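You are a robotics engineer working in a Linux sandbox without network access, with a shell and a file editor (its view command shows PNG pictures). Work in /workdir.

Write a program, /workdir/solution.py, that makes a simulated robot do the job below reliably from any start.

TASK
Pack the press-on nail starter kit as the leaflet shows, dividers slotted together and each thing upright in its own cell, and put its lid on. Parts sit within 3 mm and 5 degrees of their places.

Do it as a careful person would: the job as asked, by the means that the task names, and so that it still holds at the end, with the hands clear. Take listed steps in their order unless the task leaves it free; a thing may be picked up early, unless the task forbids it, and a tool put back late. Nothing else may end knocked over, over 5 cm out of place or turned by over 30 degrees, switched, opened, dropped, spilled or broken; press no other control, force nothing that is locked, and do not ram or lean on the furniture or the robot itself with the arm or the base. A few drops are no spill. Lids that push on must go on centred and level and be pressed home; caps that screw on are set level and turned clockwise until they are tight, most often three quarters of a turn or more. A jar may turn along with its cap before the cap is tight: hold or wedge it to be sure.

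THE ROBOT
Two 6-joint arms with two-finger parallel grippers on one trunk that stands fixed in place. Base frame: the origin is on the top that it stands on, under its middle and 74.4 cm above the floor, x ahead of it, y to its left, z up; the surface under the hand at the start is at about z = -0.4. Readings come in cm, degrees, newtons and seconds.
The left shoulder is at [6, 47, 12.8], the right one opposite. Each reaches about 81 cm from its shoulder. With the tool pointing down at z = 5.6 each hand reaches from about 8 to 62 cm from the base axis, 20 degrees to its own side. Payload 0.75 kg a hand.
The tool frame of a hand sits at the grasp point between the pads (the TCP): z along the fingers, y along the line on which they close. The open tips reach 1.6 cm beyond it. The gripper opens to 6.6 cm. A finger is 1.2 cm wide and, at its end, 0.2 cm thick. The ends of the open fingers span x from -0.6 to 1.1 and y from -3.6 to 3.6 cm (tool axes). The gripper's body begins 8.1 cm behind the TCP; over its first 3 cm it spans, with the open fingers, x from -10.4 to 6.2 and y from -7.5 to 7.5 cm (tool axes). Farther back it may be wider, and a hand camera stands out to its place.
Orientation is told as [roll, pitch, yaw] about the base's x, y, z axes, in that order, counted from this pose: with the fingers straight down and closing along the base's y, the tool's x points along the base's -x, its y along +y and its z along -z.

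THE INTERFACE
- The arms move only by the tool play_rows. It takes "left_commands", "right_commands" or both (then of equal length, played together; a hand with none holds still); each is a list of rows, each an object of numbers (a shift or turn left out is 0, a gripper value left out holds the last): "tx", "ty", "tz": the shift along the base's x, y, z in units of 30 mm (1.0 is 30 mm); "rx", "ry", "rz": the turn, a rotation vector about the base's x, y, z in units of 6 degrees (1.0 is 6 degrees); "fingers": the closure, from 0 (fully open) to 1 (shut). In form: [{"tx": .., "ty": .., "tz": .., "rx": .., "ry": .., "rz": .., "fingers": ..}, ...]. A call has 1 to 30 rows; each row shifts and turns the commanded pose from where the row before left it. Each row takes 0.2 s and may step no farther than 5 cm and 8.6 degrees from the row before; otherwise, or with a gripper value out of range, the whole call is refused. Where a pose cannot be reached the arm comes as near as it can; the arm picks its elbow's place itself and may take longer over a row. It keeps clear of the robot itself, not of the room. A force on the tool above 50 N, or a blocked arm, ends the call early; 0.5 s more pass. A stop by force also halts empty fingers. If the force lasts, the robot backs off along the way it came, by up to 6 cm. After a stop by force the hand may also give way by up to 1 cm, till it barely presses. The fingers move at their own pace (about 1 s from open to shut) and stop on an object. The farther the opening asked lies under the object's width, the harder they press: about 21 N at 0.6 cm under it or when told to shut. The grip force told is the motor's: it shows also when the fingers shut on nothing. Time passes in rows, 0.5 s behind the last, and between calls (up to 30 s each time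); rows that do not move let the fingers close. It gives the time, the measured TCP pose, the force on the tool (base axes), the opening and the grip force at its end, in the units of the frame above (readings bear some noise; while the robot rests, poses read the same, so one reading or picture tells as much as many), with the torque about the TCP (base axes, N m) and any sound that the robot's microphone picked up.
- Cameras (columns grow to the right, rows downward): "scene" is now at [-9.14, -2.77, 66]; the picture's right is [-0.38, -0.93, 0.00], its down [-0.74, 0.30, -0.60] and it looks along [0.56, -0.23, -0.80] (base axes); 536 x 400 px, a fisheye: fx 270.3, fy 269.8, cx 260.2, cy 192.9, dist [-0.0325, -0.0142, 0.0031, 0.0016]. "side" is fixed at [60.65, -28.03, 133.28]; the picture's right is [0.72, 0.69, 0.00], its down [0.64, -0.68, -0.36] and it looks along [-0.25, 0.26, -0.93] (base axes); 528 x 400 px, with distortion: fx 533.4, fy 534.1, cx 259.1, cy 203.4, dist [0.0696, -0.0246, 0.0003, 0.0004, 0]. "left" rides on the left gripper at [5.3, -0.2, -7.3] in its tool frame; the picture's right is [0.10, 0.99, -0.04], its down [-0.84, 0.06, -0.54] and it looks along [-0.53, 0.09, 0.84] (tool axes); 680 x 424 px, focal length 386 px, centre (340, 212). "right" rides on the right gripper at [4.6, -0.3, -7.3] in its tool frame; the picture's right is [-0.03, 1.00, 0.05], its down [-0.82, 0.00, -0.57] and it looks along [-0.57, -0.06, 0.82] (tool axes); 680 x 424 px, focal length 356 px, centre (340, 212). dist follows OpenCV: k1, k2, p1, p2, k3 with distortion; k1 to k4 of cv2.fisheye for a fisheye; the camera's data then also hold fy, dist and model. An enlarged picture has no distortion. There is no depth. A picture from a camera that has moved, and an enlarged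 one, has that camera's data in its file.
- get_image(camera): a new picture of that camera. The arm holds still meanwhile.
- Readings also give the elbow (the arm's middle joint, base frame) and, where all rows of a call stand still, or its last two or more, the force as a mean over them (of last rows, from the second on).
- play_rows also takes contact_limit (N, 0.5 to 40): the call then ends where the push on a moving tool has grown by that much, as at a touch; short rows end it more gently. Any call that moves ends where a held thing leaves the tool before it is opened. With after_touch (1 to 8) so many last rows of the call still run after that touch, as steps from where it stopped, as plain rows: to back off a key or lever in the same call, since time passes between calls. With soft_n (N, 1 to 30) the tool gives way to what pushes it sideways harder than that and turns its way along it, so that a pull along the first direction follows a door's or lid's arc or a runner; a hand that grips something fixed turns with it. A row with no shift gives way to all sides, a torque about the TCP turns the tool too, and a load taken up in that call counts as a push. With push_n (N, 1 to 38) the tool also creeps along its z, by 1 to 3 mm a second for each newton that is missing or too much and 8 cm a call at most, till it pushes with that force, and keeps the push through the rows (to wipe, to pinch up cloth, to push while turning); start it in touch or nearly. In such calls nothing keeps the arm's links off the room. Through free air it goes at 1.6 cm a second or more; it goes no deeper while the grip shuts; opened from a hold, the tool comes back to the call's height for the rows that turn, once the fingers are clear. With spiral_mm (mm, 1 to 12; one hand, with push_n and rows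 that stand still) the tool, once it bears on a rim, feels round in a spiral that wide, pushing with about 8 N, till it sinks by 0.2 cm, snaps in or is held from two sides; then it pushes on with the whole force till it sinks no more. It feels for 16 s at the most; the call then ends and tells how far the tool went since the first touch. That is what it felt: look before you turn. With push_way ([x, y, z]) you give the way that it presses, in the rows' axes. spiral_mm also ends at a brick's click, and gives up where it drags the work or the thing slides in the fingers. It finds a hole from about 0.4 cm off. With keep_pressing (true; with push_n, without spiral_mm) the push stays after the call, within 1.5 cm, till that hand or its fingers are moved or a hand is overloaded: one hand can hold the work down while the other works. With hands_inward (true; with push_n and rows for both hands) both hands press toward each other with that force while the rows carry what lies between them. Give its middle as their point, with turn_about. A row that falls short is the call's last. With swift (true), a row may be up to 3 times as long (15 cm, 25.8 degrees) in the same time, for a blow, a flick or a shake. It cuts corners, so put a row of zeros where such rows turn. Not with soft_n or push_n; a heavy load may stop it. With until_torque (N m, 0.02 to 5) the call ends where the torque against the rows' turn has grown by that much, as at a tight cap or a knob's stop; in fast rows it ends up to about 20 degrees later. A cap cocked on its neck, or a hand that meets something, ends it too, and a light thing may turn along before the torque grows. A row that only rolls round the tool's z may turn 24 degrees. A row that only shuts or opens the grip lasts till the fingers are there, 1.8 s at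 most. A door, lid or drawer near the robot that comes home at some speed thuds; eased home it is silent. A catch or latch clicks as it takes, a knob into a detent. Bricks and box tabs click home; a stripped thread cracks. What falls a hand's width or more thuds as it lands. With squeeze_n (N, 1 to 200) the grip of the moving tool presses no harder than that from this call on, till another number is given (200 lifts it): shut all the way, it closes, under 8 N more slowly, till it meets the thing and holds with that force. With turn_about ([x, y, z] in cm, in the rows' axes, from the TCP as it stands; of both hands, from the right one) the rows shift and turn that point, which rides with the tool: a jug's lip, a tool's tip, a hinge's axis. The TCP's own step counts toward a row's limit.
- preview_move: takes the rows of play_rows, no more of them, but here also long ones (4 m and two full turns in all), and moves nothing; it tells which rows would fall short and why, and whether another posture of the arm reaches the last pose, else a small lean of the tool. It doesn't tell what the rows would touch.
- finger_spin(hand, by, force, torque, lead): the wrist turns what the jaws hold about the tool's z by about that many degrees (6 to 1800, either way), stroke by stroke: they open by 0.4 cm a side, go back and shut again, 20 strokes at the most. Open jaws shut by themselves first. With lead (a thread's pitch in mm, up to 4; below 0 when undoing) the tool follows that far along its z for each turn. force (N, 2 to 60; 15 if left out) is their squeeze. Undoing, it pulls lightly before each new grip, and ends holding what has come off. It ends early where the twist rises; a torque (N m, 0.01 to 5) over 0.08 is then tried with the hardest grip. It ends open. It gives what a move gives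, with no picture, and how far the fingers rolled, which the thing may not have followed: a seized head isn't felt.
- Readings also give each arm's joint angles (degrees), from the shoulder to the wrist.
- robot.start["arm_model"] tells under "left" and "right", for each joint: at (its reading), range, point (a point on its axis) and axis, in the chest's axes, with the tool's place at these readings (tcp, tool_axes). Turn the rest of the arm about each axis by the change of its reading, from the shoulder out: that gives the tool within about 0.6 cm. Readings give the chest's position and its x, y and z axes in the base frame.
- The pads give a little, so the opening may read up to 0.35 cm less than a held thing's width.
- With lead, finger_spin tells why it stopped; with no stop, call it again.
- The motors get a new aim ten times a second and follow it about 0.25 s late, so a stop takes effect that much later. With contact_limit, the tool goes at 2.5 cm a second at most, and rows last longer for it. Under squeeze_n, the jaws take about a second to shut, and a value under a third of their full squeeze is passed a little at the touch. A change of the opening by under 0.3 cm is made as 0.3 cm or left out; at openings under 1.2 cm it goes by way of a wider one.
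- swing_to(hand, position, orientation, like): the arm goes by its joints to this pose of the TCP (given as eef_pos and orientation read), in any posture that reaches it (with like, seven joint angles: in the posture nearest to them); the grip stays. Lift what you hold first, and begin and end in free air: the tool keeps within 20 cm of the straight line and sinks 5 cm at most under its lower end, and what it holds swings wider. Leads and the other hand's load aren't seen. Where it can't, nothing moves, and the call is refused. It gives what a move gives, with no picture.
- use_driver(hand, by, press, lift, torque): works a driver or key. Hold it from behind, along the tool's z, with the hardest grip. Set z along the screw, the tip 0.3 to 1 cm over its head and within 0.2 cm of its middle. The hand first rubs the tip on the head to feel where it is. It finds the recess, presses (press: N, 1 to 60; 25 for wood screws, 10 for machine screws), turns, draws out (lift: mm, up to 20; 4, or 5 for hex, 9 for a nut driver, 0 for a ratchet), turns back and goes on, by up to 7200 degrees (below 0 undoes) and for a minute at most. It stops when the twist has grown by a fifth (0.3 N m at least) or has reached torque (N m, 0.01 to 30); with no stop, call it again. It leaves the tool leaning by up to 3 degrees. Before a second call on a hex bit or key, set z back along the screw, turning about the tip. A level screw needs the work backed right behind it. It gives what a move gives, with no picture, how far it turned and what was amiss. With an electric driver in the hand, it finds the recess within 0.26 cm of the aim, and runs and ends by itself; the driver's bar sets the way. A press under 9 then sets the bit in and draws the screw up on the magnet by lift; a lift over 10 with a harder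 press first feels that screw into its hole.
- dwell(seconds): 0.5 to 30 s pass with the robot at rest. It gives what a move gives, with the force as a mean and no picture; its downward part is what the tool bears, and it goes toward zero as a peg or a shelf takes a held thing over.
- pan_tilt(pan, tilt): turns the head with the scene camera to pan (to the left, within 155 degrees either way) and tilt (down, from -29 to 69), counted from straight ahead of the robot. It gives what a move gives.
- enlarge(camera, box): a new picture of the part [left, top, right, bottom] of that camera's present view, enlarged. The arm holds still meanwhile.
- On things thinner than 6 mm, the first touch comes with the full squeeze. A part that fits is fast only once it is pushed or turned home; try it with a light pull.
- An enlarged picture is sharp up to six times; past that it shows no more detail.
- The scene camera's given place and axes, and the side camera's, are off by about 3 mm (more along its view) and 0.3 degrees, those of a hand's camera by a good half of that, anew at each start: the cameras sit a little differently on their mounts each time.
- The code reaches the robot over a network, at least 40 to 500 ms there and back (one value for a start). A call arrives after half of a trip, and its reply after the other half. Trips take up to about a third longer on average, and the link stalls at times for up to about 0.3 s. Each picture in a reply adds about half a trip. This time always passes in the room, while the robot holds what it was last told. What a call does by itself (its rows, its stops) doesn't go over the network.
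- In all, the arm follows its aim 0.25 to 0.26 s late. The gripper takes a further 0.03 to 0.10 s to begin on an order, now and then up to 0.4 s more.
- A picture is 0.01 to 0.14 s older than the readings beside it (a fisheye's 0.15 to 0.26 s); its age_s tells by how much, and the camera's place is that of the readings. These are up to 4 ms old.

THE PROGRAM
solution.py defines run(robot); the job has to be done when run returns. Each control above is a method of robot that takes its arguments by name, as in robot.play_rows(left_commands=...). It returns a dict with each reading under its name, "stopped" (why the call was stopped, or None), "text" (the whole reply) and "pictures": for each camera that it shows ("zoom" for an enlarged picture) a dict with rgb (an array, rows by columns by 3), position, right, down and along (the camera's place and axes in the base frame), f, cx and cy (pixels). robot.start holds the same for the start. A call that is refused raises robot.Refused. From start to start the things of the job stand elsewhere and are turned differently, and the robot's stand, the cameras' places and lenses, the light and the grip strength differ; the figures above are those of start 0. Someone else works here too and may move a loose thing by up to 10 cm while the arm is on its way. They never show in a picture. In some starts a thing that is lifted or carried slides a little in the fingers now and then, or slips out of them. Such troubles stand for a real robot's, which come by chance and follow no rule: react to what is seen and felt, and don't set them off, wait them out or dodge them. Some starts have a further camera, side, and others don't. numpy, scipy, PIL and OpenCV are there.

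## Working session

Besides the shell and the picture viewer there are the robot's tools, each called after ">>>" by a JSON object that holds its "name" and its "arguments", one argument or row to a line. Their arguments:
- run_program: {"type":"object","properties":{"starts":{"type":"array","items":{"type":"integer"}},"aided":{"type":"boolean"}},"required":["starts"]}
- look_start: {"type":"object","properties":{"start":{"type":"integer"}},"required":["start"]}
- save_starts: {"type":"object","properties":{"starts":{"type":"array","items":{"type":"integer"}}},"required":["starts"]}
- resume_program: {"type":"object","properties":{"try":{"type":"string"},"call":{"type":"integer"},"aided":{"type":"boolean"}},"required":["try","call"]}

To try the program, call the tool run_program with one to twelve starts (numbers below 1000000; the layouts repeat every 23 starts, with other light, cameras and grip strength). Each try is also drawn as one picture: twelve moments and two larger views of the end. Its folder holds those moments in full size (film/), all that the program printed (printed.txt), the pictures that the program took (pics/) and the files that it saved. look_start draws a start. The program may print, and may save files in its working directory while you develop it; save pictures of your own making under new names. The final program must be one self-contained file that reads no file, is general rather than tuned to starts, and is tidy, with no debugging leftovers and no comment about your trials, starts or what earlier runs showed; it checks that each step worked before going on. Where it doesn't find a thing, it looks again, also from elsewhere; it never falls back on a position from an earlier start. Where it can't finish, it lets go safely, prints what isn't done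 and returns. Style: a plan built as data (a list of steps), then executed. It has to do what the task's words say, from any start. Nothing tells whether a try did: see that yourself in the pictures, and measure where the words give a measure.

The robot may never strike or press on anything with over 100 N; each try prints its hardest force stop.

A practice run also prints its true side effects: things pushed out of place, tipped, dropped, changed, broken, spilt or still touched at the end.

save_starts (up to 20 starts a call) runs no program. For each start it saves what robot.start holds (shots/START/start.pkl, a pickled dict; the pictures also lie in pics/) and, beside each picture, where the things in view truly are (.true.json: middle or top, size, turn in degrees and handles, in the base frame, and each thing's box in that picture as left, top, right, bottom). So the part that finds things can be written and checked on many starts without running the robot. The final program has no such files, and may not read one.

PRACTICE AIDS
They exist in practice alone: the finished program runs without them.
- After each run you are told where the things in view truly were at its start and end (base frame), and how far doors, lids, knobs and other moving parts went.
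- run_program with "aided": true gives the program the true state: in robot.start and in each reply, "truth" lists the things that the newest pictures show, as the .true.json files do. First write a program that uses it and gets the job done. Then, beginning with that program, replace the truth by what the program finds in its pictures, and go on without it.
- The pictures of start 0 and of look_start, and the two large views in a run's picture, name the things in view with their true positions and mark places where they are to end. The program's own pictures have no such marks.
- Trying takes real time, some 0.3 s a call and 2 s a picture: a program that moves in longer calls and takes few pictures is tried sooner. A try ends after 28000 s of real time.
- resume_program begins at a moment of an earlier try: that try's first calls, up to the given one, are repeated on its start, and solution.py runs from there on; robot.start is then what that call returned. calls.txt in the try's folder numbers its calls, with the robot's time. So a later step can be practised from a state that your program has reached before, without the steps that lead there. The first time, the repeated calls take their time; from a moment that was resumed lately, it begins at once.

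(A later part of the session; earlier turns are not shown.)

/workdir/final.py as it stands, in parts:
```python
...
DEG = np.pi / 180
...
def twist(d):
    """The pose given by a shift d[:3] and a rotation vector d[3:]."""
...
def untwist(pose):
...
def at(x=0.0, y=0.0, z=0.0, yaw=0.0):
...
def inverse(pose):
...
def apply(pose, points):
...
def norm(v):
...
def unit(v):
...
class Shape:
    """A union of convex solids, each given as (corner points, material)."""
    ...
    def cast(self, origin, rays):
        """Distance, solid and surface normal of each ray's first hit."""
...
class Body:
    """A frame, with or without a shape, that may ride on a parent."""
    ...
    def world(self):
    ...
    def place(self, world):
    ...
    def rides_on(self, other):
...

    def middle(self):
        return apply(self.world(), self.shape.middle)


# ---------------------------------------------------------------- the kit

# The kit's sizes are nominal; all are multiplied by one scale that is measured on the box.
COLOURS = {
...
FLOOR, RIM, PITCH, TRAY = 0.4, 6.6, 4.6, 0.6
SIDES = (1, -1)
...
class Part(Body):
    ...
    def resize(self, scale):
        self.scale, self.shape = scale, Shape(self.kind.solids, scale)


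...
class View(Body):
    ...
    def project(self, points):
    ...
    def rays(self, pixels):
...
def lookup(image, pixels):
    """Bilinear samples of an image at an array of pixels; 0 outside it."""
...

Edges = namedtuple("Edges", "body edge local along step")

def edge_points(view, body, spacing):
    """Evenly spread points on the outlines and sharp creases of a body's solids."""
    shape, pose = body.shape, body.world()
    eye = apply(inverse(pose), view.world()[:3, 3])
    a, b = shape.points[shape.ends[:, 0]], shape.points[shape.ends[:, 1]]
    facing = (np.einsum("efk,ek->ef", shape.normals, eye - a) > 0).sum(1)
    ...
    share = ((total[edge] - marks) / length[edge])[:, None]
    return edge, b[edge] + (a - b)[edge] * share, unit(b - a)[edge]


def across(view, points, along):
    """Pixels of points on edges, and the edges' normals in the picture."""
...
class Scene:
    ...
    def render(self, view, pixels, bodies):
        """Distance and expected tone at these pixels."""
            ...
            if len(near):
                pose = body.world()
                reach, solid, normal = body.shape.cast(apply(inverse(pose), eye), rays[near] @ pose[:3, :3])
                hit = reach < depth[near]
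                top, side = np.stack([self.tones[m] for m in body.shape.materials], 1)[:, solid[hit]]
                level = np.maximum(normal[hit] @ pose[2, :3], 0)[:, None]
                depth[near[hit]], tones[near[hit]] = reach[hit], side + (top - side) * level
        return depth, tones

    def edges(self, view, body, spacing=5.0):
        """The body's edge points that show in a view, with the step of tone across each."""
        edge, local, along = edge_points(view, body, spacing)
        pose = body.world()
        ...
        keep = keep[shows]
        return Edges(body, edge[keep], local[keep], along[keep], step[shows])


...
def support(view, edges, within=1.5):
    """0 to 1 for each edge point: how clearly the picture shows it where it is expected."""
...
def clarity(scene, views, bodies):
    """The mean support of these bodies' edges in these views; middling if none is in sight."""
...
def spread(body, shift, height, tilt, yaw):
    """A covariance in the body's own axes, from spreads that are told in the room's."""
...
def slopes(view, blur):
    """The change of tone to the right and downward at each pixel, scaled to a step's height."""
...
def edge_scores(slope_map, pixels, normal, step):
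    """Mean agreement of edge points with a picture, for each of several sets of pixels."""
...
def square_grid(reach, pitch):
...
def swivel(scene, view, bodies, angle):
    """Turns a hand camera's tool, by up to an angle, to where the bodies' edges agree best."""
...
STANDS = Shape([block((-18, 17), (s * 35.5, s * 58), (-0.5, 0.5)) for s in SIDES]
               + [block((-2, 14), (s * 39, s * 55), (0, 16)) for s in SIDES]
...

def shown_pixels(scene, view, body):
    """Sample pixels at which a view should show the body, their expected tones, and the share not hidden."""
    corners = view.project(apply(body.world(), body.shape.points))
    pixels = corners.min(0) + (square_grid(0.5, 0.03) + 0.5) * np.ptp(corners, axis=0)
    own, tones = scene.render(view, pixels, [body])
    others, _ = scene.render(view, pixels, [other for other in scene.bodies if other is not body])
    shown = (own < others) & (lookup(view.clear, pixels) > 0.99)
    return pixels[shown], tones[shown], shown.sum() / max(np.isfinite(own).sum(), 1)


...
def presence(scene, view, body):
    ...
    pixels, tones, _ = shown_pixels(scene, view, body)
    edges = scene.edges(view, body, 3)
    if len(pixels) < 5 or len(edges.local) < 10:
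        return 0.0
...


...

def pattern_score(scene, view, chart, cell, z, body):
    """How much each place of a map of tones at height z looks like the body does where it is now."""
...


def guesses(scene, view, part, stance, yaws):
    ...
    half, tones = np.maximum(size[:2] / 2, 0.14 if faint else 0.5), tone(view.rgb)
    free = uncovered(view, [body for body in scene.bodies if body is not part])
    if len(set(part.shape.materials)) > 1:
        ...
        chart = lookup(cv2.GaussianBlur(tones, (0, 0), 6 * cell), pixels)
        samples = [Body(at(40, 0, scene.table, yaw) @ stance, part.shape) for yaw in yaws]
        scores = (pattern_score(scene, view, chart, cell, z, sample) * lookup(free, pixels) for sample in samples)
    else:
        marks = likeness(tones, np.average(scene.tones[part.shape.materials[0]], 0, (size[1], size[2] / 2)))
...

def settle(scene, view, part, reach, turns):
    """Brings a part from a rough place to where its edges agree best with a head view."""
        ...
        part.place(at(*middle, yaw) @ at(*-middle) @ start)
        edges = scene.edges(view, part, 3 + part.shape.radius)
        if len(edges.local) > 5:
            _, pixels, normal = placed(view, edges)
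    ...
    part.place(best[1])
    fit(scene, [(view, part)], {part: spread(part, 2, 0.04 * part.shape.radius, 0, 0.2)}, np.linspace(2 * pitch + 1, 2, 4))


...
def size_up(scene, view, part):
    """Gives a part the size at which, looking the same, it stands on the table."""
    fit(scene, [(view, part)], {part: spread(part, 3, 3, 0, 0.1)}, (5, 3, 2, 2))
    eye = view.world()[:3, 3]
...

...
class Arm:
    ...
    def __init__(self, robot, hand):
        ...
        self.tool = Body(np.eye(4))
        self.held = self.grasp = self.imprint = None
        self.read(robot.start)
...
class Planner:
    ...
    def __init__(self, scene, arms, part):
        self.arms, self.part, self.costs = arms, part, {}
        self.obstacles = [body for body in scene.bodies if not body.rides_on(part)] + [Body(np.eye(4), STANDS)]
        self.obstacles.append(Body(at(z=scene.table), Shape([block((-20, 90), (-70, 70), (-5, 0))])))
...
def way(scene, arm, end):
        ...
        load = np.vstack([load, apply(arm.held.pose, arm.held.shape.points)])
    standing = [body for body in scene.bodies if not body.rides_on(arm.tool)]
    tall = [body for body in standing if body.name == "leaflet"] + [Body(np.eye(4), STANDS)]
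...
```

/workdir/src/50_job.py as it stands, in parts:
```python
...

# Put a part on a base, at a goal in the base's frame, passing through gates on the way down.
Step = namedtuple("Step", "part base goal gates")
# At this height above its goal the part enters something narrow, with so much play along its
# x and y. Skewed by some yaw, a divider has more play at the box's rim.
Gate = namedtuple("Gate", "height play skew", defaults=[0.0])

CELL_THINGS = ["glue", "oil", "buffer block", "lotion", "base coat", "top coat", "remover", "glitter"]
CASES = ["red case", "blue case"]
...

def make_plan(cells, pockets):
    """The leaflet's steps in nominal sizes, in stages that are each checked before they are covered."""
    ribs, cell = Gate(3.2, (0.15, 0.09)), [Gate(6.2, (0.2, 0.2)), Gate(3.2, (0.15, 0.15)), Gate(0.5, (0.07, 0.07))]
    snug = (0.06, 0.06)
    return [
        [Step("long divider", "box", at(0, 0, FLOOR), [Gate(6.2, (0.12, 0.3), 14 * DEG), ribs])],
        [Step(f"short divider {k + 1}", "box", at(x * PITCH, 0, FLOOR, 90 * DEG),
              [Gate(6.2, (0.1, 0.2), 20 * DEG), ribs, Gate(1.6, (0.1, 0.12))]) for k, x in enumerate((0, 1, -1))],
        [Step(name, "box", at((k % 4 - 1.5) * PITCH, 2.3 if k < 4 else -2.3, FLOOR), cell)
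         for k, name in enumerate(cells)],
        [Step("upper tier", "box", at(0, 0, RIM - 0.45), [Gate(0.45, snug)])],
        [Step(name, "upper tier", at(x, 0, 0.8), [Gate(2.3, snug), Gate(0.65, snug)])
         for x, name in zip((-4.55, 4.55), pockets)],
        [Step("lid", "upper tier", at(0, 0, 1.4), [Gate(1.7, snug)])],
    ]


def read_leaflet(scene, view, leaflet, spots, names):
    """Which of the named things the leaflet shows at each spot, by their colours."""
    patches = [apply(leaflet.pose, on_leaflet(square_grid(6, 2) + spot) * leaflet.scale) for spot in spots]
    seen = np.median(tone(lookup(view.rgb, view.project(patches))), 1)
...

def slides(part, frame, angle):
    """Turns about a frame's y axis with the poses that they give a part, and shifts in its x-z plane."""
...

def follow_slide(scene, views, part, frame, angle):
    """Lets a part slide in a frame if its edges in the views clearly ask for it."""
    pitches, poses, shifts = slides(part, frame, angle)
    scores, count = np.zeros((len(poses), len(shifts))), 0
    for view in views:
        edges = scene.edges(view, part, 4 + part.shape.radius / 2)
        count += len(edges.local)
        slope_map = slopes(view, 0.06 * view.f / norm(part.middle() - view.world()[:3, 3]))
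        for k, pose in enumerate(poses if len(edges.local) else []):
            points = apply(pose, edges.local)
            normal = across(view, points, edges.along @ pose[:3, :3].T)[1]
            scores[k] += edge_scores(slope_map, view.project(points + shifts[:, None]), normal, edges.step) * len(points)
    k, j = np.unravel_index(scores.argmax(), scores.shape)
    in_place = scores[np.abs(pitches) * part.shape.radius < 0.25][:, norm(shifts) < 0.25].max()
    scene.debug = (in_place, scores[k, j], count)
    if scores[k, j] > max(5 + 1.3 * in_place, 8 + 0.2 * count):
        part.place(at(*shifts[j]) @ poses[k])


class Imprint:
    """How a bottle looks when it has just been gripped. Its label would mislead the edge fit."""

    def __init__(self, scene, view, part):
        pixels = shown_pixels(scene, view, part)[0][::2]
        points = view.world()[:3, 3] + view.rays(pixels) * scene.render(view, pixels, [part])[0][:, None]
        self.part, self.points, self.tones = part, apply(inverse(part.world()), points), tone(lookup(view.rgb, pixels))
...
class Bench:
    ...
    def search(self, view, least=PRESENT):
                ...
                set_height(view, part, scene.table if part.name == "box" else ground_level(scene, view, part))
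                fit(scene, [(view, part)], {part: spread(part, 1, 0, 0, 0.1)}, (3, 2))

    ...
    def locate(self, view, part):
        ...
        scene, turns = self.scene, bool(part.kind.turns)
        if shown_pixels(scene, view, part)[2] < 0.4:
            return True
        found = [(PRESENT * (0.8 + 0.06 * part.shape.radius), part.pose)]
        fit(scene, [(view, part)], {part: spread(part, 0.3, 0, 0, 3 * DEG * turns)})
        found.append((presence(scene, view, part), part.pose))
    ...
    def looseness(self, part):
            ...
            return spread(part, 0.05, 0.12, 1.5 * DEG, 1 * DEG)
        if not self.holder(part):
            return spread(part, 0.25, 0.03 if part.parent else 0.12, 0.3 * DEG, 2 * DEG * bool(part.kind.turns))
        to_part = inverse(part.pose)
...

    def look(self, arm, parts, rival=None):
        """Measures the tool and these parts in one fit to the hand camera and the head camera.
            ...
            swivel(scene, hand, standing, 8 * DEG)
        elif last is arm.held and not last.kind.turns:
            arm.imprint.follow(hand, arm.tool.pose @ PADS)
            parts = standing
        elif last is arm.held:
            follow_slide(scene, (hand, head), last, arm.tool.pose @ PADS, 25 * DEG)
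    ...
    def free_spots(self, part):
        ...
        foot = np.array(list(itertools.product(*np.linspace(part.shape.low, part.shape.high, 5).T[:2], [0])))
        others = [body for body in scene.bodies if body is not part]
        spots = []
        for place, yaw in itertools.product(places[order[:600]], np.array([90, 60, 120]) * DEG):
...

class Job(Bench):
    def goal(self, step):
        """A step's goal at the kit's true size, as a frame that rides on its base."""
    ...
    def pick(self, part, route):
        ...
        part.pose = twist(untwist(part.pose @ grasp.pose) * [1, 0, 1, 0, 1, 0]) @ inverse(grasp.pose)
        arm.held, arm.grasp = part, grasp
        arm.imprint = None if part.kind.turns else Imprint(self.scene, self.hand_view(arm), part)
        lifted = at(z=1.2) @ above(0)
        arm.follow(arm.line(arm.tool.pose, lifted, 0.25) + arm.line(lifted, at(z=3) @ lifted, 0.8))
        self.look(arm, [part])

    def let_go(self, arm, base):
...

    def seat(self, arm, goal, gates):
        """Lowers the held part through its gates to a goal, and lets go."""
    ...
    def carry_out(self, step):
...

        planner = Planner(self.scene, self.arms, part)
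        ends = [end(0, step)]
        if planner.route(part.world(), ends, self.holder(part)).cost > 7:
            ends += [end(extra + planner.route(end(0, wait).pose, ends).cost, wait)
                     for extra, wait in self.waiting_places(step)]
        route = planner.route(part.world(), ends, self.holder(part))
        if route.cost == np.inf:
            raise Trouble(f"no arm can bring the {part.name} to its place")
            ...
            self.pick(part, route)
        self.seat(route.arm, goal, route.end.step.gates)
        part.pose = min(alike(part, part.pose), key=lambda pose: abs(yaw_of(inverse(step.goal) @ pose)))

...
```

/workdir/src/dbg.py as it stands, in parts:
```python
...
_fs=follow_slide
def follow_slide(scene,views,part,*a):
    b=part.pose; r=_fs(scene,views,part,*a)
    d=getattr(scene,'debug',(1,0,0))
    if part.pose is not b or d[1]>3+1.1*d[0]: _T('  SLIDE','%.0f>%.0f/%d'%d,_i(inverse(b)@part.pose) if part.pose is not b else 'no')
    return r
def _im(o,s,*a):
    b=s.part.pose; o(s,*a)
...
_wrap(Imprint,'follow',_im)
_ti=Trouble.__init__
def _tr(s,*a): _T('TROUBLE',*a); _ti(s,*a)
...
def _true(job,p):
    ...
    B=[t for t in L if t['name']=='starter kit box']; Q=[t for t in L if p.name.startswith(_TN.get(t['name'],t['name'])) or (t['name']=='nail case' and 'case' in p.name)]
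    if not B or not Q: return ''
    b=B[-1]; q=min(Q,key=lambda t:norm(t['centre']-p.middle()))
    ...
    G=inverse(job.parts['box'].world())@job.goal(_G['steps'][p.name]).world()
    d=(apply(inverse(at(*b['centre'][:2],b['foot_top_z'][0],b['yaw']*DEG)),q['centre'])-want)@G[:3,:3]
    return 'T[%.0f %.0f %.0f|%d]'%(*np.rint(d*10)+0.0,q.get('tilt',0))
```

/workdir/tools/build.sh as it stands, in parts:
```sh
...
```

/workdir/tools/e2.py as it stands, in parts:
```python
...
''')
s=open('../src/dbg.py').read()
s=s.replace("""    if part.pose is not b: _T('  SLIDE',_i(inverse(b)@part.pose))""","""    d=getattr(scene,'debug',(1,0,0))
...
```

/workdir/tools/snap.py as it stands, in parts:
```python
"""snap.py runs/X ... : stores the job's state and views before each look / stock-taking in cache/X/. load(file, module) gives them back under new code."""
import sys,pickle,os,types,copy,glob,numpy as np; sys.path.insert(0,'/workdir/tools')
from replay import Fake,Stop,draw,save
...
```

```bash
cd /workdir/tools && cat > e3.py <<'EOF'
from ed import *
sub('''    def middle(self):
        return apply(self.world(), self.shape.middle)
''','''    def middle(self):
        return apply(self.world(), self.shape.middle)

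    def seen_from(self, eye):
        """The shape that shows to an eye at this point of the body's frame."""
        return self.shape
''')
sub('''        self.scale, self.shape = scale, Shape(self.kind.solids, scale)
''','''        self.scale = scale
        self.shape = self.top = Shape(self.kind.solids, scale)
        if not self.kind.turns:
            self.top = Shape([(np.maximum(points, (-9, -9, 2.6)), colour) for points, colour in self.kind.solids], scale)

    def seen_from(self, eye):
        """From above, a bottle shows only its shoulder and cap: its side mirrors what is around it."""
        return self.top if unit(eye)[2] > np.cos(27 * DEG) else self.shape
''')
sub('Edges = namedtuple("Edges", "body edge local along step")','Edges = namedtuple("Edges", "body local along step")')
sub('''    shape, pose = body.shape, body.world()
    eye = apply(inverse(pose), view.world()[:3, 3])
''','''    eye = apply(inverse(body.world()), view.world()[:3, 3])
    shape = body.seen_from(eye)
''')
sub("    return edge, b[edge] + (a - b)[edge] * share, unit(b - a)[edge]","    return b[edge] + (a - b)[edge] * share, unit(b - a)[edge]")
sub("        edge, local, along = edge_points(view, body, spacing)","        local, along = edge_points(view, body, spacing)")
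sub('''        return Edges(body, edge[keep], local[keep], along[keep], step[shows])
''','''        return Edges(body, local[keep], along[keep], step[shows])

    def load(self, body):
        """The body and all that rides on it."""
        return [body] + [other for other in self.bodies if other is not body and other.rides_on(body)]

    def others(self, body):
        return [other for other in self.bodies if not other.rides_on(body)]

    def all_edges(self, view, body, spacing):
        """The edges of a body, and of the large things that ride on it, in the body's frame."""
        columns = []
        for other in self.load(body):
            if other.shape.radius > 0.9 * body.shape.radius:
                edges, pose = self.edges(view, other, spacing), inverse(body.world()) @ other.world()
                columns.append((apply(pose, edges.local), edges.along @ pose[:3, :3].T, edges.step))
        return Edges(body, *map(np.vstack, zip(*columns)))
''')
sub('''                pose = body.world()
                reach, solid, normal = body.shape.cast(apply(inverse(pose), eye), rays[near] @ pose[:3, :3])
                hit = reach < depth[near]
                top, side = np.stack([self.tones[m] for m in body.shape.materials], 1)[:, solid[hit]]
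''','''                pose = body.world()
                origin = apply(inverse(pose), eye)
                reach, solid, normal = body.seen_from(origin).cast(origin, rays[near] @ pose[:3, :3])
                hit = reach < depth[near]
                top, side = np.stack([self.tones[m] for m in body.shape.materials], 1)[:, solid[hit]]
''')
redef("def shown_pixels(",'''
def shown_pixels(scene, view, body):
    """Sample pixels where a view should show a body with its load, their expected tones, and the share not hidden."""
    corners = view.project(np.vstack([apply(other.world(), other.shape.points) for other in scene.load(body)]))
    pixels = corners.min(0) + (square_grid(0.5, 0.03) + 0.5) * np.ptp(corners, axis=0)
    own, tones = scene.render(view, pixels, scene.load(body))
    shown = (own < scene.render(view, pixels, scene.others(body))[0]) & (lookup(view.clear, pixels) > 0.99)
    return pixels[shown], tones[shown], shown.sum() / max(np.isfinite(own).sum(), 1)
''')
sub("    edges = scene.edges(view, body, 3)\n","    edges = scene.all_edges(view, body, 3)\n")
sub("        edges = scene.edges(view, part, 3 + part.shape.radius)\n","        edges = scene.all_edges(view, part, 3 + part.shape.radius)\n")
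redef("def pattern_score(",'''
def pattern_score(scene, view, chart, cell, z, part, pose):
    """How much each place of a map of tones at height z looks like the part does in this pose."""
    part.pose = pose
    grid = square_grid(1.3 * part.shape.radius, cell) + pose[:2, 3]
    side = round(len(grid) ** 0.5)
    depth, wanted = scene.render(view, view.project(np.c_[grid, np.full(len(grid), z)]), scene.load(part))
    weight = (np.isfinite(depth) / np.isfinite(depth).sum()).reshape(side, side)
    wanted_mean = weight.ravel() @ wanted
    wanted = cv2.GaussianBlur((wanted - wanted_mean).reshape(side, side, 3) * (weight > 0)[..., None], (0, 0), 0.7)
    wanted -= np.tensordot(weight, wanted)
    mean = cv2.filter2D(chart, -1, weight)
    variance = cv2.filter2D(norm(chart) ** 2, -1, weight) - norm(mean) ** 2
    shared = sum(cv2.filter2D(chart[..., k], -1, weight * wanted[..., k]) for k in range(3))
    return 2 * shared / (variance + np.sum(weight * norm(wanted) ** 2)) * likeness(mean, wanted_mean) ** 0.15
''')
sub('''        samples = [Body(at(40, 0, scene.table, yaw) @ stance, part.shape) for yaw in yaws]
        scores = (pattern_score(scene, view, chart, cell, z, sample) * lookup(free, pixels) for sample in samples)
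''','''        poses = [at(40, 0, scene.table, yaw) @ stance for yaw in yaws]
        scores = (pattern_score(scene, view, chart, cell, z, part, pose) * lookup(free, pixels) for pose in poses)
''')
sub("    free = uncovered(view, [body for body in scene.bodies if body is not part])","    free = uncovered(view, scene.others(part))")
sub("[body for body in scene.bodies if not body.rides_on(part)] + [Body(np.eye(4), STANDS)]","scene.others(part) + [Body(np.eye(4), STANDS)]")
sub("    standing = [body for body in scene.bodies if not body.rides_on(arm.tool)]","    standing = scene.others(arm.tool)")
sub("        others = [body for body in scene.bodies if body is not part]\n","        others = scene.others(part)\n")
redef("class Imprint","")
redef("def slides(","")
redef("def follow_slide(",'''
def follow_slide(scene, views, part, frame, angle):
    """Slides a part in a frame's x-z plane and turns it about its y axis, if the views clearly ask for that."""
    pitches = np.unique(square_grid(angle, 0.16 / part.shape.radius))
    poses = [frame @ twist([0, 0, 0, 0, pitch, 0]) @ inverse(frame) @ part.world() for pitch in pitches]
    shifts = np.insert(square_grid(1.2, 0.12), 1, 0, axis=1) @ frame[:3, :3].T
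    scores, count = np.zeros((len(poses), len(shifts))), 0
    for view in views:
        edges = scene.edges(view, part, 3 + part.shape.radius / 2)
        slope_map = slopes(view, 0.05 * view.f / norm(part.middle() - view.world()[:3, 3]))
        count += len(edges.local)
        for k, pose in enumerate(poses if len(edges.local) else []):
            points = apply(pose, edges.local)
            normal = across(view, points, edges.along @ pose[:3, :3].T)[1]
            pixels = view.project(points + shifts[:, None])
            scores[k] += edge_scores(slope_map, pixels, normal, edges.step) * len(points)
    change = np.hypot(pitches[:, None] * part.shape.radius, norm(shifts))
    scores *= 1 - 0.1 * change
    k, j = np.unravel_index(scores.argmax(), scores.shape)
    scene.debug = (scores[change < 0.2].max(), scores[k, j], count, change[k, j])
    slid = scores[k, j] > max(5 + 1.3 * scores[change < 0.2].max(), 8 + 0.2 * count)
    if slid:
        part.place(at(*shifts[j]) @ poses[k])
    return slid
''')
sub('''        elif last is arm.held and not last.kind.turns:
            arm.imprint.follow(hand, arm.tool.pose @ PADS)
            parts = standing
''','')
sub("        arm.imprint = None if part.kind.turns else Imprint(self.scene, self.hand_view(arm), part)\n","")
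sub("self.held = self.grasp = self.imprint = None","self.held = self.grasp = None")
s=open('../src/dbg.py').read()
a=s.index('def _im('); b=s.index('_ti=Trouble'); s=s[:a]+s[b:]
s=s.replace("d=getattr(scene,'debug',(1,0,0))","d=getattr(scene,'debug',(1,0,0))[:3]")
s=s.replace("if not B or not Q: return ''","if not B or not Q or p.name=='blue case': return ''")
s=s.replace("q['centre'])-want)","q['centre'])-want*b['size'][0]/19/p.scale)")
open('../src/dbg.py','w').write(s)
EOF
python3 e3.py && sh build.sh && cat > t10.py <<'EOF'
import sys; sys.path.insert(0,'/workdir/tools')
from snap import *
m=module(); ims=[]
for f in files(sys.argv[1],'look_held'):
    if not any(k in f for k in ('glue','oil','lotion','coat','remover','glitter')): continue
    d=load(f); job,arm,p=d['job'],d['arm'],d['parts'][-1]; b=p.pose
    job.look(arm,d['parts'])
    e=m.apply(p.pose,[0,0,0])-m.apply(b,[0,0,0]); e=e@b[:3,:3]
    s=[m.support(v,job.scene.edges(v,p),2) for v in (d['hand'],d['head'])]
    print(('\n'+p.name[:3] if len(d['parts'])==1 else ''),'|%d %.0f,%.0f %.0f° s%s'%(d['i'],e[0]*10,e[2]*10,m.untwist(m.inverse(b)@p.pose)[4]/m.DEG,'/'.join('%d'%(100*x.mean()) if len(x)>5 else '-' for x in s)),'%.0f>%.0f/%d'%job.scene.debug[:3],end='')
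EOF
python3 t10.py 015_start7 > /tmp/a & python3 t10.py 015_start2 > /tmp/b; wait; cat /tmp/a /tmp/b
```

```text
1681 final.py

glu |211 -1,1 -0° s69/69 66>66/102 |214 -1,1 1° s67/42 50>50/88 |218 -1,1 1° s61/25 43>45/86 |222 -1,0 0° s47/21 40>40/82 |227 -1,0 1° s55/37 34>38/66
oil |245 -0,1 -0° s61/66 55>55/94 |248 -0,1 -0° s48/37 52>52/97 |252 -1,1 1° s52/30 45>45/92 |256 -0,1 -0° s41/25 36>36/86 |260 -2,1 2° s34/7 30>31/68
lot |312 1,2 -1° s55/56 54>55/120 |315 1,2 -0° s30/10 27>28/103 |319 1,1 -1° s34/4 26>27/100 |323 2,1 -1° s36/5 22>26/91 |328 1,1 -0° s41/- 18>22/53
lot |348 1,0 -1° s40/32 31>31/92 |351 1,0 -0° s27/2 27>28/94 |355 1,0 -1° s33/2 25>25/90 |360 2,-0 -1° s36/8 23>26/85 |364 1,0 -1° s38/- 17>19/48
lot |382 2,0 -1° s30/16 28>33/112 |385 1,1 -1° s31/9 33>33/107 |389 2,0 -1° s34/4 32>33/104 |393 2,0 -1° s38/8 27>32/97 |399 1,0 -0° s39/- 21>28/61
bas |417 -3,2 1° s88/81 33>43/62 |420 -4,1 2° s68/32 30>37/72 |424 -4,0 2° s73/33 30>35/65 |428 -4,-0 2° s55/27 18>22/46 |434 -3,1 1° s56/- 9>18/32
top |452 -1,1 -0° s64/64 52>52/85 |455 -1,1 0° s57/43 46>46/89 |459 -1,1 0° s64/45 48>48/82 |463 -1,0 1° s60/57 35>35/54 |468 -1,0 1° s50/- 15>15/29
rem |486 -1,2 -1° s64/76 76>76/118 |489 -2,2 0° s61/51 51>51/104 |493 -2,1 1° s58/47 54>54/99 |497 -2,1 1° s52/40 38>38/69 |501 -1,0 1° s30/- 14>15/39
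gli |520 0,0 0° s67/68 35>35/61 |523 0,-0 0° s40/21 24>26/85 |527 -0,-0 1° s25/36 27>31/78 |531 -1,0 1° s26/55 22>22/54 |539 1,-0 -0° s28/29 9>11/39
lot |567 2,0 -1° s35/20 26>31/100 |570 2,0 -1° s36/18 30>30/97 |574 2,0 -1° s39/13 26>28/95 |579 1,0 0° s34/0 23>27/89 |584 2,0 -0° s39/- 15>22/50
lot |602 1,-0 -1° s38/20 31>31/104 |605 1,-0 -1° s33/20 34>34/101 |609 1,-0 -1° s37/15 33>33/98 |613 1,-0 -1° s41/1 26>31/89 |619 -0,0 1° s47/- 19>24/54
glu |215 -0,1 -0° s52/62 60>60/102 |218 -0,1 -0° s57/49 46>46/95 |222 -0,1 0° s59/27 37>38/94 |226 -1,1 1° s47/23 30>32/90 |230 -1,0 0° s54/23 27>27/68
oil |248 1,-0 -1° s45/70 63>63/128 |251 1,0 -1° s22/27 25>33/107 |255 4,3 -14° s34/34 17>30/103 |259 1,0 -0° s13/21 18>26/98 |263 0,0 -0° s11/- 9>15/62
lot |375 0,1 1° s44/67 46>49/96 |378 0,1 -0° s41/8 32>33/82 |382 0,1 0° s35/0 24>25/79 |386 0,1 0° s38/- 26>28/69 |391 -1,1 2° s31/- 11>11/31
bas |409 -1,1 -0° s74/69 84>84/115 |412 -2,0 2° s68/24 47>50/102 |416 -2,0 2° s66/13 44>48/95 |420 -2,-0 2° s75/23 38>41/65 |425 -2,0 1° s55/- 22>22/40
top |443 -1,1 0° s67/66 60>60/97 |446 -1,0 1° s52/43 43>43/82 |450 -1,0 1° s51/41 42>42/81 |454 -1,0 1° s56/34 32>32/60 |460 -1,0 1° s52/15 26>26/54
top |479 -1,0 1° s48/43 37>37/74 |482 -1,1 -0° s58/51 51>51/87 |486 -0,1 -0° s45/50 40>40/82 |490 -1,0 0° s53/- 32>33/56 |496 -0,-0 0° s40/- 19>20/39
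rem |516 0,1 -1° s60/51 53>55/106 |519 0,1 -0° s56/49 41>41/77 |523 0,1 -1° s39/47 37>37/72 |527 -0,1 0° s24/44 25>25/57 |531 0,0 0° s32/26 11>13/39
gli |549 1,-1 -1° s70/68 40>40/67 |552 -0,1 0° s44/44 27>27/67 |556 -0,2 -0° s41/41 23>23/63 |560 0,-0 -1° s36/3 9>12/46 |564 0,-0 -0° s33/0 7>9/29
```

```bash
cd /workdir/tools && cat > t11.py <<'EOF'
import sys,time; sys.path.insert(0,'/workdir/tools')
from snap import *
m=module(); R=[]
for pat in sys.argv[1:]:
  for f in files(pat):
    if 'held1' in f: continue
    d=load(f); job,p=d['job'],d['parts'][0]
    if d['i']<44 or (pat=='015_start7' and d['i']>830): continue
    sh=m.shown_pixels(job.scene,d['head'],p)[2]
    m.fit(job.scene,[(d['head'],p)],{p:m.spread(p,.3,0,0,3*m.DEG*bool(p.kind.turns))})
    pr=m.presence(job.scene,d['head'],p)
    if sh<.42 or pr<.36: R.append(f"{pat[-1]}:{d['i']} {p.name[:3]}/{d['parts'][-1].name[:3]} sh{100*sh:.0f} p{100*pr:.0f}")
print(' | '.join(R))
for f in files(sys.argv[1],'stock')[:8]:
    d=load(f); job=d['job']; box=job.parts['box']; b=box.pose; job.lose(box); t=time.time(); r=m.find(job.scene,d['view'],box); print(d['i'],len(job.scene.load(box)),'%.2f'%r,m._i(m.inverse(b)@box.pose),'%.1fs'%(time.time()-t),end=' | ')
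print()
EOF
python3 t11.py 015_start7 > /tmp/a & python3 t11.py 015_start2 015_start3 > /tmp/b; wait; cat /tmp/a /tmp/b
```

```text
7:673 box/upp sh37 p43 | 7:678 box/upp sh28 p62 | 7:697 red/red sh52 p36 | 7:735 blu/blu sh30 p52 | 7:815 box/lid sh43 p2 | 7:822 box/lid sh35 p0 | 7:825 box/lid sh37 p1 | 7:828 box/lid sh38 p1
83 2 0.61 [0 1 -1|0 0 0] 1.2s | 198 5 0.63 [0 1 -1|0 0 0] 1.1s | 553 13 0.57 [0 1 -1|0 0 0] 1.2s | 633 13 0.58 [0 1 -1|0 0 0] 1.2s | 657 13 0.57 [0 1 -1|0 0 0] 1.1s | 692 14 0.62 [0 -1 0|-1 0 0] 1.2s | 774 16 0.56 [0 -1 0|0 0 0] 1.2s | 797 16 0.54 [0 0 0|0 0 0] 1.3s | 
2:87 sho/sho sh75 p24 | 2:297 buf/buf sh0 p0 | 2:366 lot/lot sh52 p36 | 2:593 box/upp sh39 p35 | 2:599 box/upp sh30 p57 | 2:617 red/red sh32 p44 | 2:711 box/lid sh29 p61 | 2:717 box/lid sh82 p22 | 3:147 box/sho sh38 p46 | 3:369 lot/lot sh100 p36 | 3:498 box/rem sh33 p46 | 3:600 box/upp sh38 p48 | 3:608 box/upp sh29 p48 | 3:626 red/red sh7 p62 | 3:658 blu/blu sh33 p44 | 3:702 box/blu sh77 p34 | 3:713 box/blu sh77 p35 | 3:723 box/blu sh81 p34 | 3:752 box/lid sh29 p50 | 3:758 box/lid sh81 p30
83 2 0.62 [0 -1 0|0 0 0] 0.4s | 202 5 0.63 [0 0 0|0 0 0] 0.4s | 578 13 0.62 [0 0 0|0 0 0] 0.5s | 613 14 0.64 [0 -1 1|0 0 0] 0.6s | 688 16 0.58 [-1 -2 0|-1 0 0] 0.5s | 726 17 0.54 [-1 -2 2|-1 0 0] 0.6s | 
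```

```bash
cd /workdir/tools && cat > e4.py <<'EOF'
from ed import *
redef("    def all_edges(",'''
    def bulk(self, body):
        """The body and those of its load that are about as large."""
        return [other for other in self.load(body) if other.shape.radius > 0.9 * body.shape.radius]

    def all_edges(self, view, body, spacing):
        """The edges of a body's bulk, in the body's frame."""
        columns = []
        for other in self.bulk(body):
            edges, pose = self.edges(view, other, spacing), inverse(body.world()) @ other.world()
            columns.append((apply(pose, edges.local), edges.along @ pose[:3, :3].T, edges.step))
        return Edges(body, *map(np.vstack, zip(*columns)))
''')
sub('''def settle(scene, view, part, reach, turns):''','''def fit_level(scene, view, part, shift, height, yaw, reaches=(8, 5, 3, 2)):
    """Fits a part that stays level, with its load, to one view."""
    free = {part: spread(part, shift, height, 0, yaw)}
    fit(scene, [(view, body) for body in scene.bulk(part)], free, reaches)


def settle(scene, view, part, reach, turns):''')
sub("    fit(scene, [(view, part)], {part: spread(part, 2, 0.04 * part.shape.radius, 0, 0.2)}, np.linspace(2 * pitch + 1, 2, 4))",
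    "    fit_level(scene, view, part, 2, 0.04 * part.shape.radius, 0.2, np.linspace(2 * pitch + 1, 2, 4))")
sub("    fit(scene, [(view, part)], {part: spread(part, 3, 3, 0, 0.1)}, (5, 3, 2, 2))","    fit_level(scene, view, part, 3, 3, 0.1, (5, 3, 2, 2))")
sub("                fit(scene, [(view, part)], {part: spread(part, 1, 0, 0, 0.1)}, (3, 2))","                fit_level(scene, view, part, 1, 0, 0.1, (3, 2))")
sub("        fit(scene, [(view, part)], {part: spread(part, 0.3, 0, 0, 3 * DEG * turns)})","        fit_level(scene, view, part, 0.3, 0, 3 * DEG * turns)")
sub("        if shown_pixels(scene, view, part)[2] < 0.4:","        if shown_pixels(scene, view, part)[2] < min(0.4, 2 / part.shape.radius):")
redef("    def look(",'''
    def look(self, arm, parts, rival=None, in_free_air=False):
        """Measures the tool and these parts in one fit to the hand camera and the head camera.

        The parts are a stack from the bottom up, or one that the last is held over.
        A rival is another pose that the last may have.
        """
        scene, head, hand = self.scene, self.head_view(parts), self.hand_view(arm)
        standing, last = [part for part in parts if part is not arm.held], parts[-1]
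        for part in standing:
            if not part.parent and not self.locate(head, part):
                raise Trouble(f"the {part.name} is not where it was")
        arm.tool.pose, covariance = arm.calibration.predict(arm.q)
        before = {body: body.pose for body in [arm.tool, *parts]}
        if covariance[3:, 3:].trace() > (1.5 * DEG) ** 2:
            swivel(scene, hand, standing, 8 * DEG)
        elif in_free_air:
            follow_slide(scene, (hand, head), last, arm.tool.pose @ PADS, 25 * DEG)
        elif last is arm.held:
            parts = parts if last.kind.turns else standing
        elif parts == [last] or last.name in CELL_THINGS:
            level = at(*last.middle()) @ twist([0, 0, 0, np.pi / 2, 0, 0])
            follow_slide(scene, (hand, head), last, level, 8 * DEG * bool(last.kind.turns))
        free = {arm.tool: covariance} | {part: self.looseness(part) for part in parts if part is last or not part.parent}
        sights = list(itertools.product((hand, head), parts))
        fitted = fit(scene, sights, free, (12, 10, 8, 5, 3, 2), {arm.tool: before[arm.tool]})
        if rival is not None:
            first = (1.15 * clarity(scene, (hand, head), [last]), last.pose)
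            last.pose = rival
            fit(scene, [(hand, last), (head, last)], {last: free[last]})
            last.pose = max(first, (clarity(scene, (hand, head), [last]), last.pose), key=lambda entry: entry[0])[1]
        if clarity(scene, [hand], standing) < 0.25:
            for body in free:
                body.pose = before[body]
            raise Trouble(f"the hand camera does not show the {standing[0].name}")
        arm.calibration.correct(arm.tool.pose, fitted[arm.tool])
''')
sub('''        self.look(arm, [part])
''','''        self.look(arm, [part], in_free_air=True)
''')
sub('''# Put a part on a base, at a goal in the base's frame, passing through gates on the way down.
Step = namedtuple("Step", "part base goal gates")
# At this height above its goal the part enters something narrow, with so much play along its
# x and y. Skewed by some yaw, a divider has more play at the box's rim.
Gate = namedtuple("Gate", "height play skew", defaults=[0.0])
''','''# Put a part on a base, at a goal in the base's frame, passing through gates on the way down.
# Let go at some height above the goal; below 0 the part is pressed home.
Step = namedtuple("Step", "part base goal gates release", defaults=[-0.3])
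# At this height above its goal the part enters something narrow, with so much play along its
# x and y. It may have more room there if it is skewed by some yaw or shifted along its x.
Gate = namedtuple("Gate", "height play skew shift", defaults=[0.0, 0.0])
''')
redef("def make_plan(",'''
def make_plan(cells, pockets):
    """The leaflet's steps in nominal sizes, in stages that are each checked before the next."""
    snug = (0.06, 0.06)
    ribs = Gate(3.2, (0.15, 0.09))
    slot = [Gate(6.2, (0.1, 0.2), skew=20 * DEG), ribs, Gate(1.6, (0.1, 0.12))]
    cell = [Gate(6.2, (0.2, 0.2)), Gate(1.1, (0.15, 0.15))]
    return [
        [Step("long divider", "box", at(0, 0, FLOOR), [Gate(6.2, (0.12, 0.3), skew=14 * DEG), ribs])],
        [Step(f"short divider {k + 1}", "box", at(x * PITCH, 0, FLOOR, 90 * DEG), slot)
         for k, x in enumerate((0, 1, -1))],
        [Step(name, "box", at((k - 1.5) * PITCH, 2.3, FLOOR), cell, 0.12) for k, name in enumerate(cells[:4])],
        [Step(name, "box", at((k - 1.5) * PITCH, -2.3, FLOOR), cell, 0.12) for k, name in enumerate(cells[4:])],
        [Step("upper tier", "box", at(0, 0, RIM - 0.45), [Gate(0.45, snug)])],
        [Step(name, "upper tier", at(side * 4.55, 0, 0.8),
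              [Gate(2.3, (0.1, 0.15), shift=side * 0.25), Gate(0.65, snug, shift=-side * 0.08)])
         for side, name in zip((-1, 1), pockets)],
        [Step("lid", "upper tier", at(0, 0, 1.35), [Gate(1.7, snug)], -0.8)],
    ]
''')
redef("    def seat(",'''
    def seat(self, arm, step, goal):
        """Lowers the held part through a step's gates to its goal, and lets go."""
        part, feet, supports = arm.held, corners(arm.held)[::2], self.stack(goal.parent)

        def above(height, gate=Gate(0, 0), nudge=(0, 0)):
            return goal.world() @ at(*nudge) @ at(gate.shift, 0, height, gate.skew)

        def entry(gates):
            return above(gates[0].height + 1.4, gates[0]) @ inverse(part.pose)

        def bring(pose, pace=0.4):
            arm.move(pose @ inverse(part.pose), pace, touching=True)

        gates = min(([gate._replace(height=gate.height * part.scale, skew=side * gate.skew) for gate in step.gates]
                     for side in SIDES), key=lambda gates: strain(arm, entry(gates)))
        nudges = {gate: iter(NUDGES) for gate in gates}
        self.travel(arm, entry(gates))
        self.look(arm, [*supports, part], in_free_air=True)
        first_seen = goal.world()
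        while norm((goal.world() - first_seen)[:3, 3]) < 1.2:
            heights = apply(inverse(goal.world()) @ part.world(), feet)[:, 2]
            gate = next((gate for gate in gates if gate.height < heights.max() + 0.17), None)
            if gate is None:
                if step.release > 0:
                    arm.align(above(step.release), np.zeros(3), (0.06, 0.06, 0.12), part.pose, 0.4)
                else:
                    bring(above(step.release))
                self.let_go(arm, goal.parent)
                released, part.pose = part.pose, goal.pose
                self.look(arm, [*supports, part], released)
                return
            if heights.min() < gate.height + 0.25:
                bring(above(gate.height + 0.9))
                self.look(arm, [*supports, part], in_free_air=gate is gates[0])
            nudge = next(nudges[gate], None)
            if nudge is None:
                break
            arm.align(above(gate.height + 0.5, gate, nudge), feet, (*gate.play, 0.25), part.pose, 0.6)
            bring(above(max(gate.height - 0.8, -0.25), gate, nudge))
            if gate.skew:
                bring(above(gate.height - 1.6), 0.6)
            self.look(arm, [*supports, part], in_free_air=len(gates) == 1)
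        raise Trouble(f"the {part.name} does not go in")
''')
sub("class Job(Bench):\n","# Where to aim, beside a gate's middle, in one attempt after the other.\nNUDGES = 0.08 * np.array([(0, 0), (0, 0), (0, 0), (1, 0), (0, 1), (-1, 0), (0, -1)])\n\n\nclass Job(Bench):\n")
sub("        self.seat(route.arm, goal, route.end.step.gates)\n","        route.arm.attempts += 1\n        self.seat(route.arm, route.end.step, goal)\n")
sub("        arm.held, arm.grasp = part, grasp\n","        arm.held, arm.grasp, arm.attempts = part, grasp, 0\n")
sub("        self.held = self.grasp = None","        self.held, self.grasp, self.attempts = None, None, 0")
sub('''        planner = Planner(self.scene, self.arms, part)
        ends = [end(0, step)]
        if planner.route(part.world(), ends, self.holder(part)).cost > 7:
            ends += [end(extra + planner.route(end(0, wait).pose, ends).cost, wait)
                     for extra, wait in self.waiting_places(step)]
        route = planner.route(part.world(), ends, self.holder(part))
''','''        planner, holder = Planner(self.scene, self.arms, part), self.holder(part)
        ends = [end(20 if holder and holder.attempts > 1 else 0, step)]
        if planner.route(part.world(), ends, holder).cost > 7:
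            ends += [end(extra + planner.route(end(0, wait).pose, [end(0, step)]).cost, wait)
                     for extra, wait in self.waiting_places(step)]
        route = planner.route(part.world(), ends, holder)
''')
sub("        if not self.holder(part):\n            self.pick(part, route)","        if not holder:\n            self.pick(part, route)")
EOF
python3 e4.py && sh build.sh && cat > t12.py <<'EOF'
"""re-runs all stored looks under the new code; prints troubles, slides and disagreements with the truth"""
import sys,re; sys.path.insert(0,'/workdir/tools')
from snap import *
m=module(); n=0
for pat in sys.argv[1:]:
  pat,_,end=pat.partition(':')
  for f in files(pat):
    d=load(f)
    if end and d['i']>int(end): break
    try: d['job'].look(d['arm'],d['parts'],*d['a'],**(d['k'] or ({'in_free_air':True} if 'held' in f and (len(d['parts'])==1 or d['parts'][-1].world()[2,3]>6.3) else {})))
    except m.Trouble: pass
    t=' ; '.join(m._G['trace']); q=re.search(r'rel\[(\S+) (\S+) (\S+)\|.*T\[(\S+) (\S+) (\S+)\|',t); n+=1
    if 'TROUBLE' in t or re.search(r'SLIDE \S+ \[',t) or (q and max(abs(float(a)-float(b)) for a,b in zip(q.groups()[:3],q.groups()[3:]))>2.5): print(pat,t[:200])
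print(n,'looks')
EOF
python3 t12.py 015_start7:816 014_start3:113 > /tmp/a & python3 t12.py 015_start2 015_start3 > /tmp/b; wait; cat /tmp/a /tmp/b
```

```text
1707 final.py
015_start7 319  look  box 74/71 p55 lot 11/0 rel[0 2 50|0 0 0]T[1 2 53|0]
015_start7 323  look  box 82/75 p59 lot 11/- rel[0 -1 23|0 0 0]T[1 0 26|0]
015_start7 328  look  box 67/73 p56 lot 18/- rel[1 0 -1|0 0 0]T[2 0 2|0]
015_start7 424  look  box 71/75 p56 bas 5/11 rel[0 -2 49|0 0 0]T[-3 -4 51|0]
015_start7 428  look  box 73/76 p59 bas 6/3 rel[0 -1 22|0 0 0]T[-2 -4 23|0]
015_start7 815 TROUBLE the box is not where it was ; 815  look  box  p0 upp  lid  rel[0 1 30|0 0 0]T[87 33 31|0]
014_start3 63  look  box 52/64 p54 lon[0 0 -2|0 0 0] 76/55 rel[0 0 38|0 1 0]T[0 0 35|0]
165 looks
015_start2 552  look  box 51/70 p51 gli 44/44 rel[0 0 75|0 -1 0]T[-1 0 71|0]
015_start2 711  look  box -/71 p59 upp -/81 lid 70/78 rel[1 0 7|0 0 0]T[0 -1 10|1]
280 looks
```

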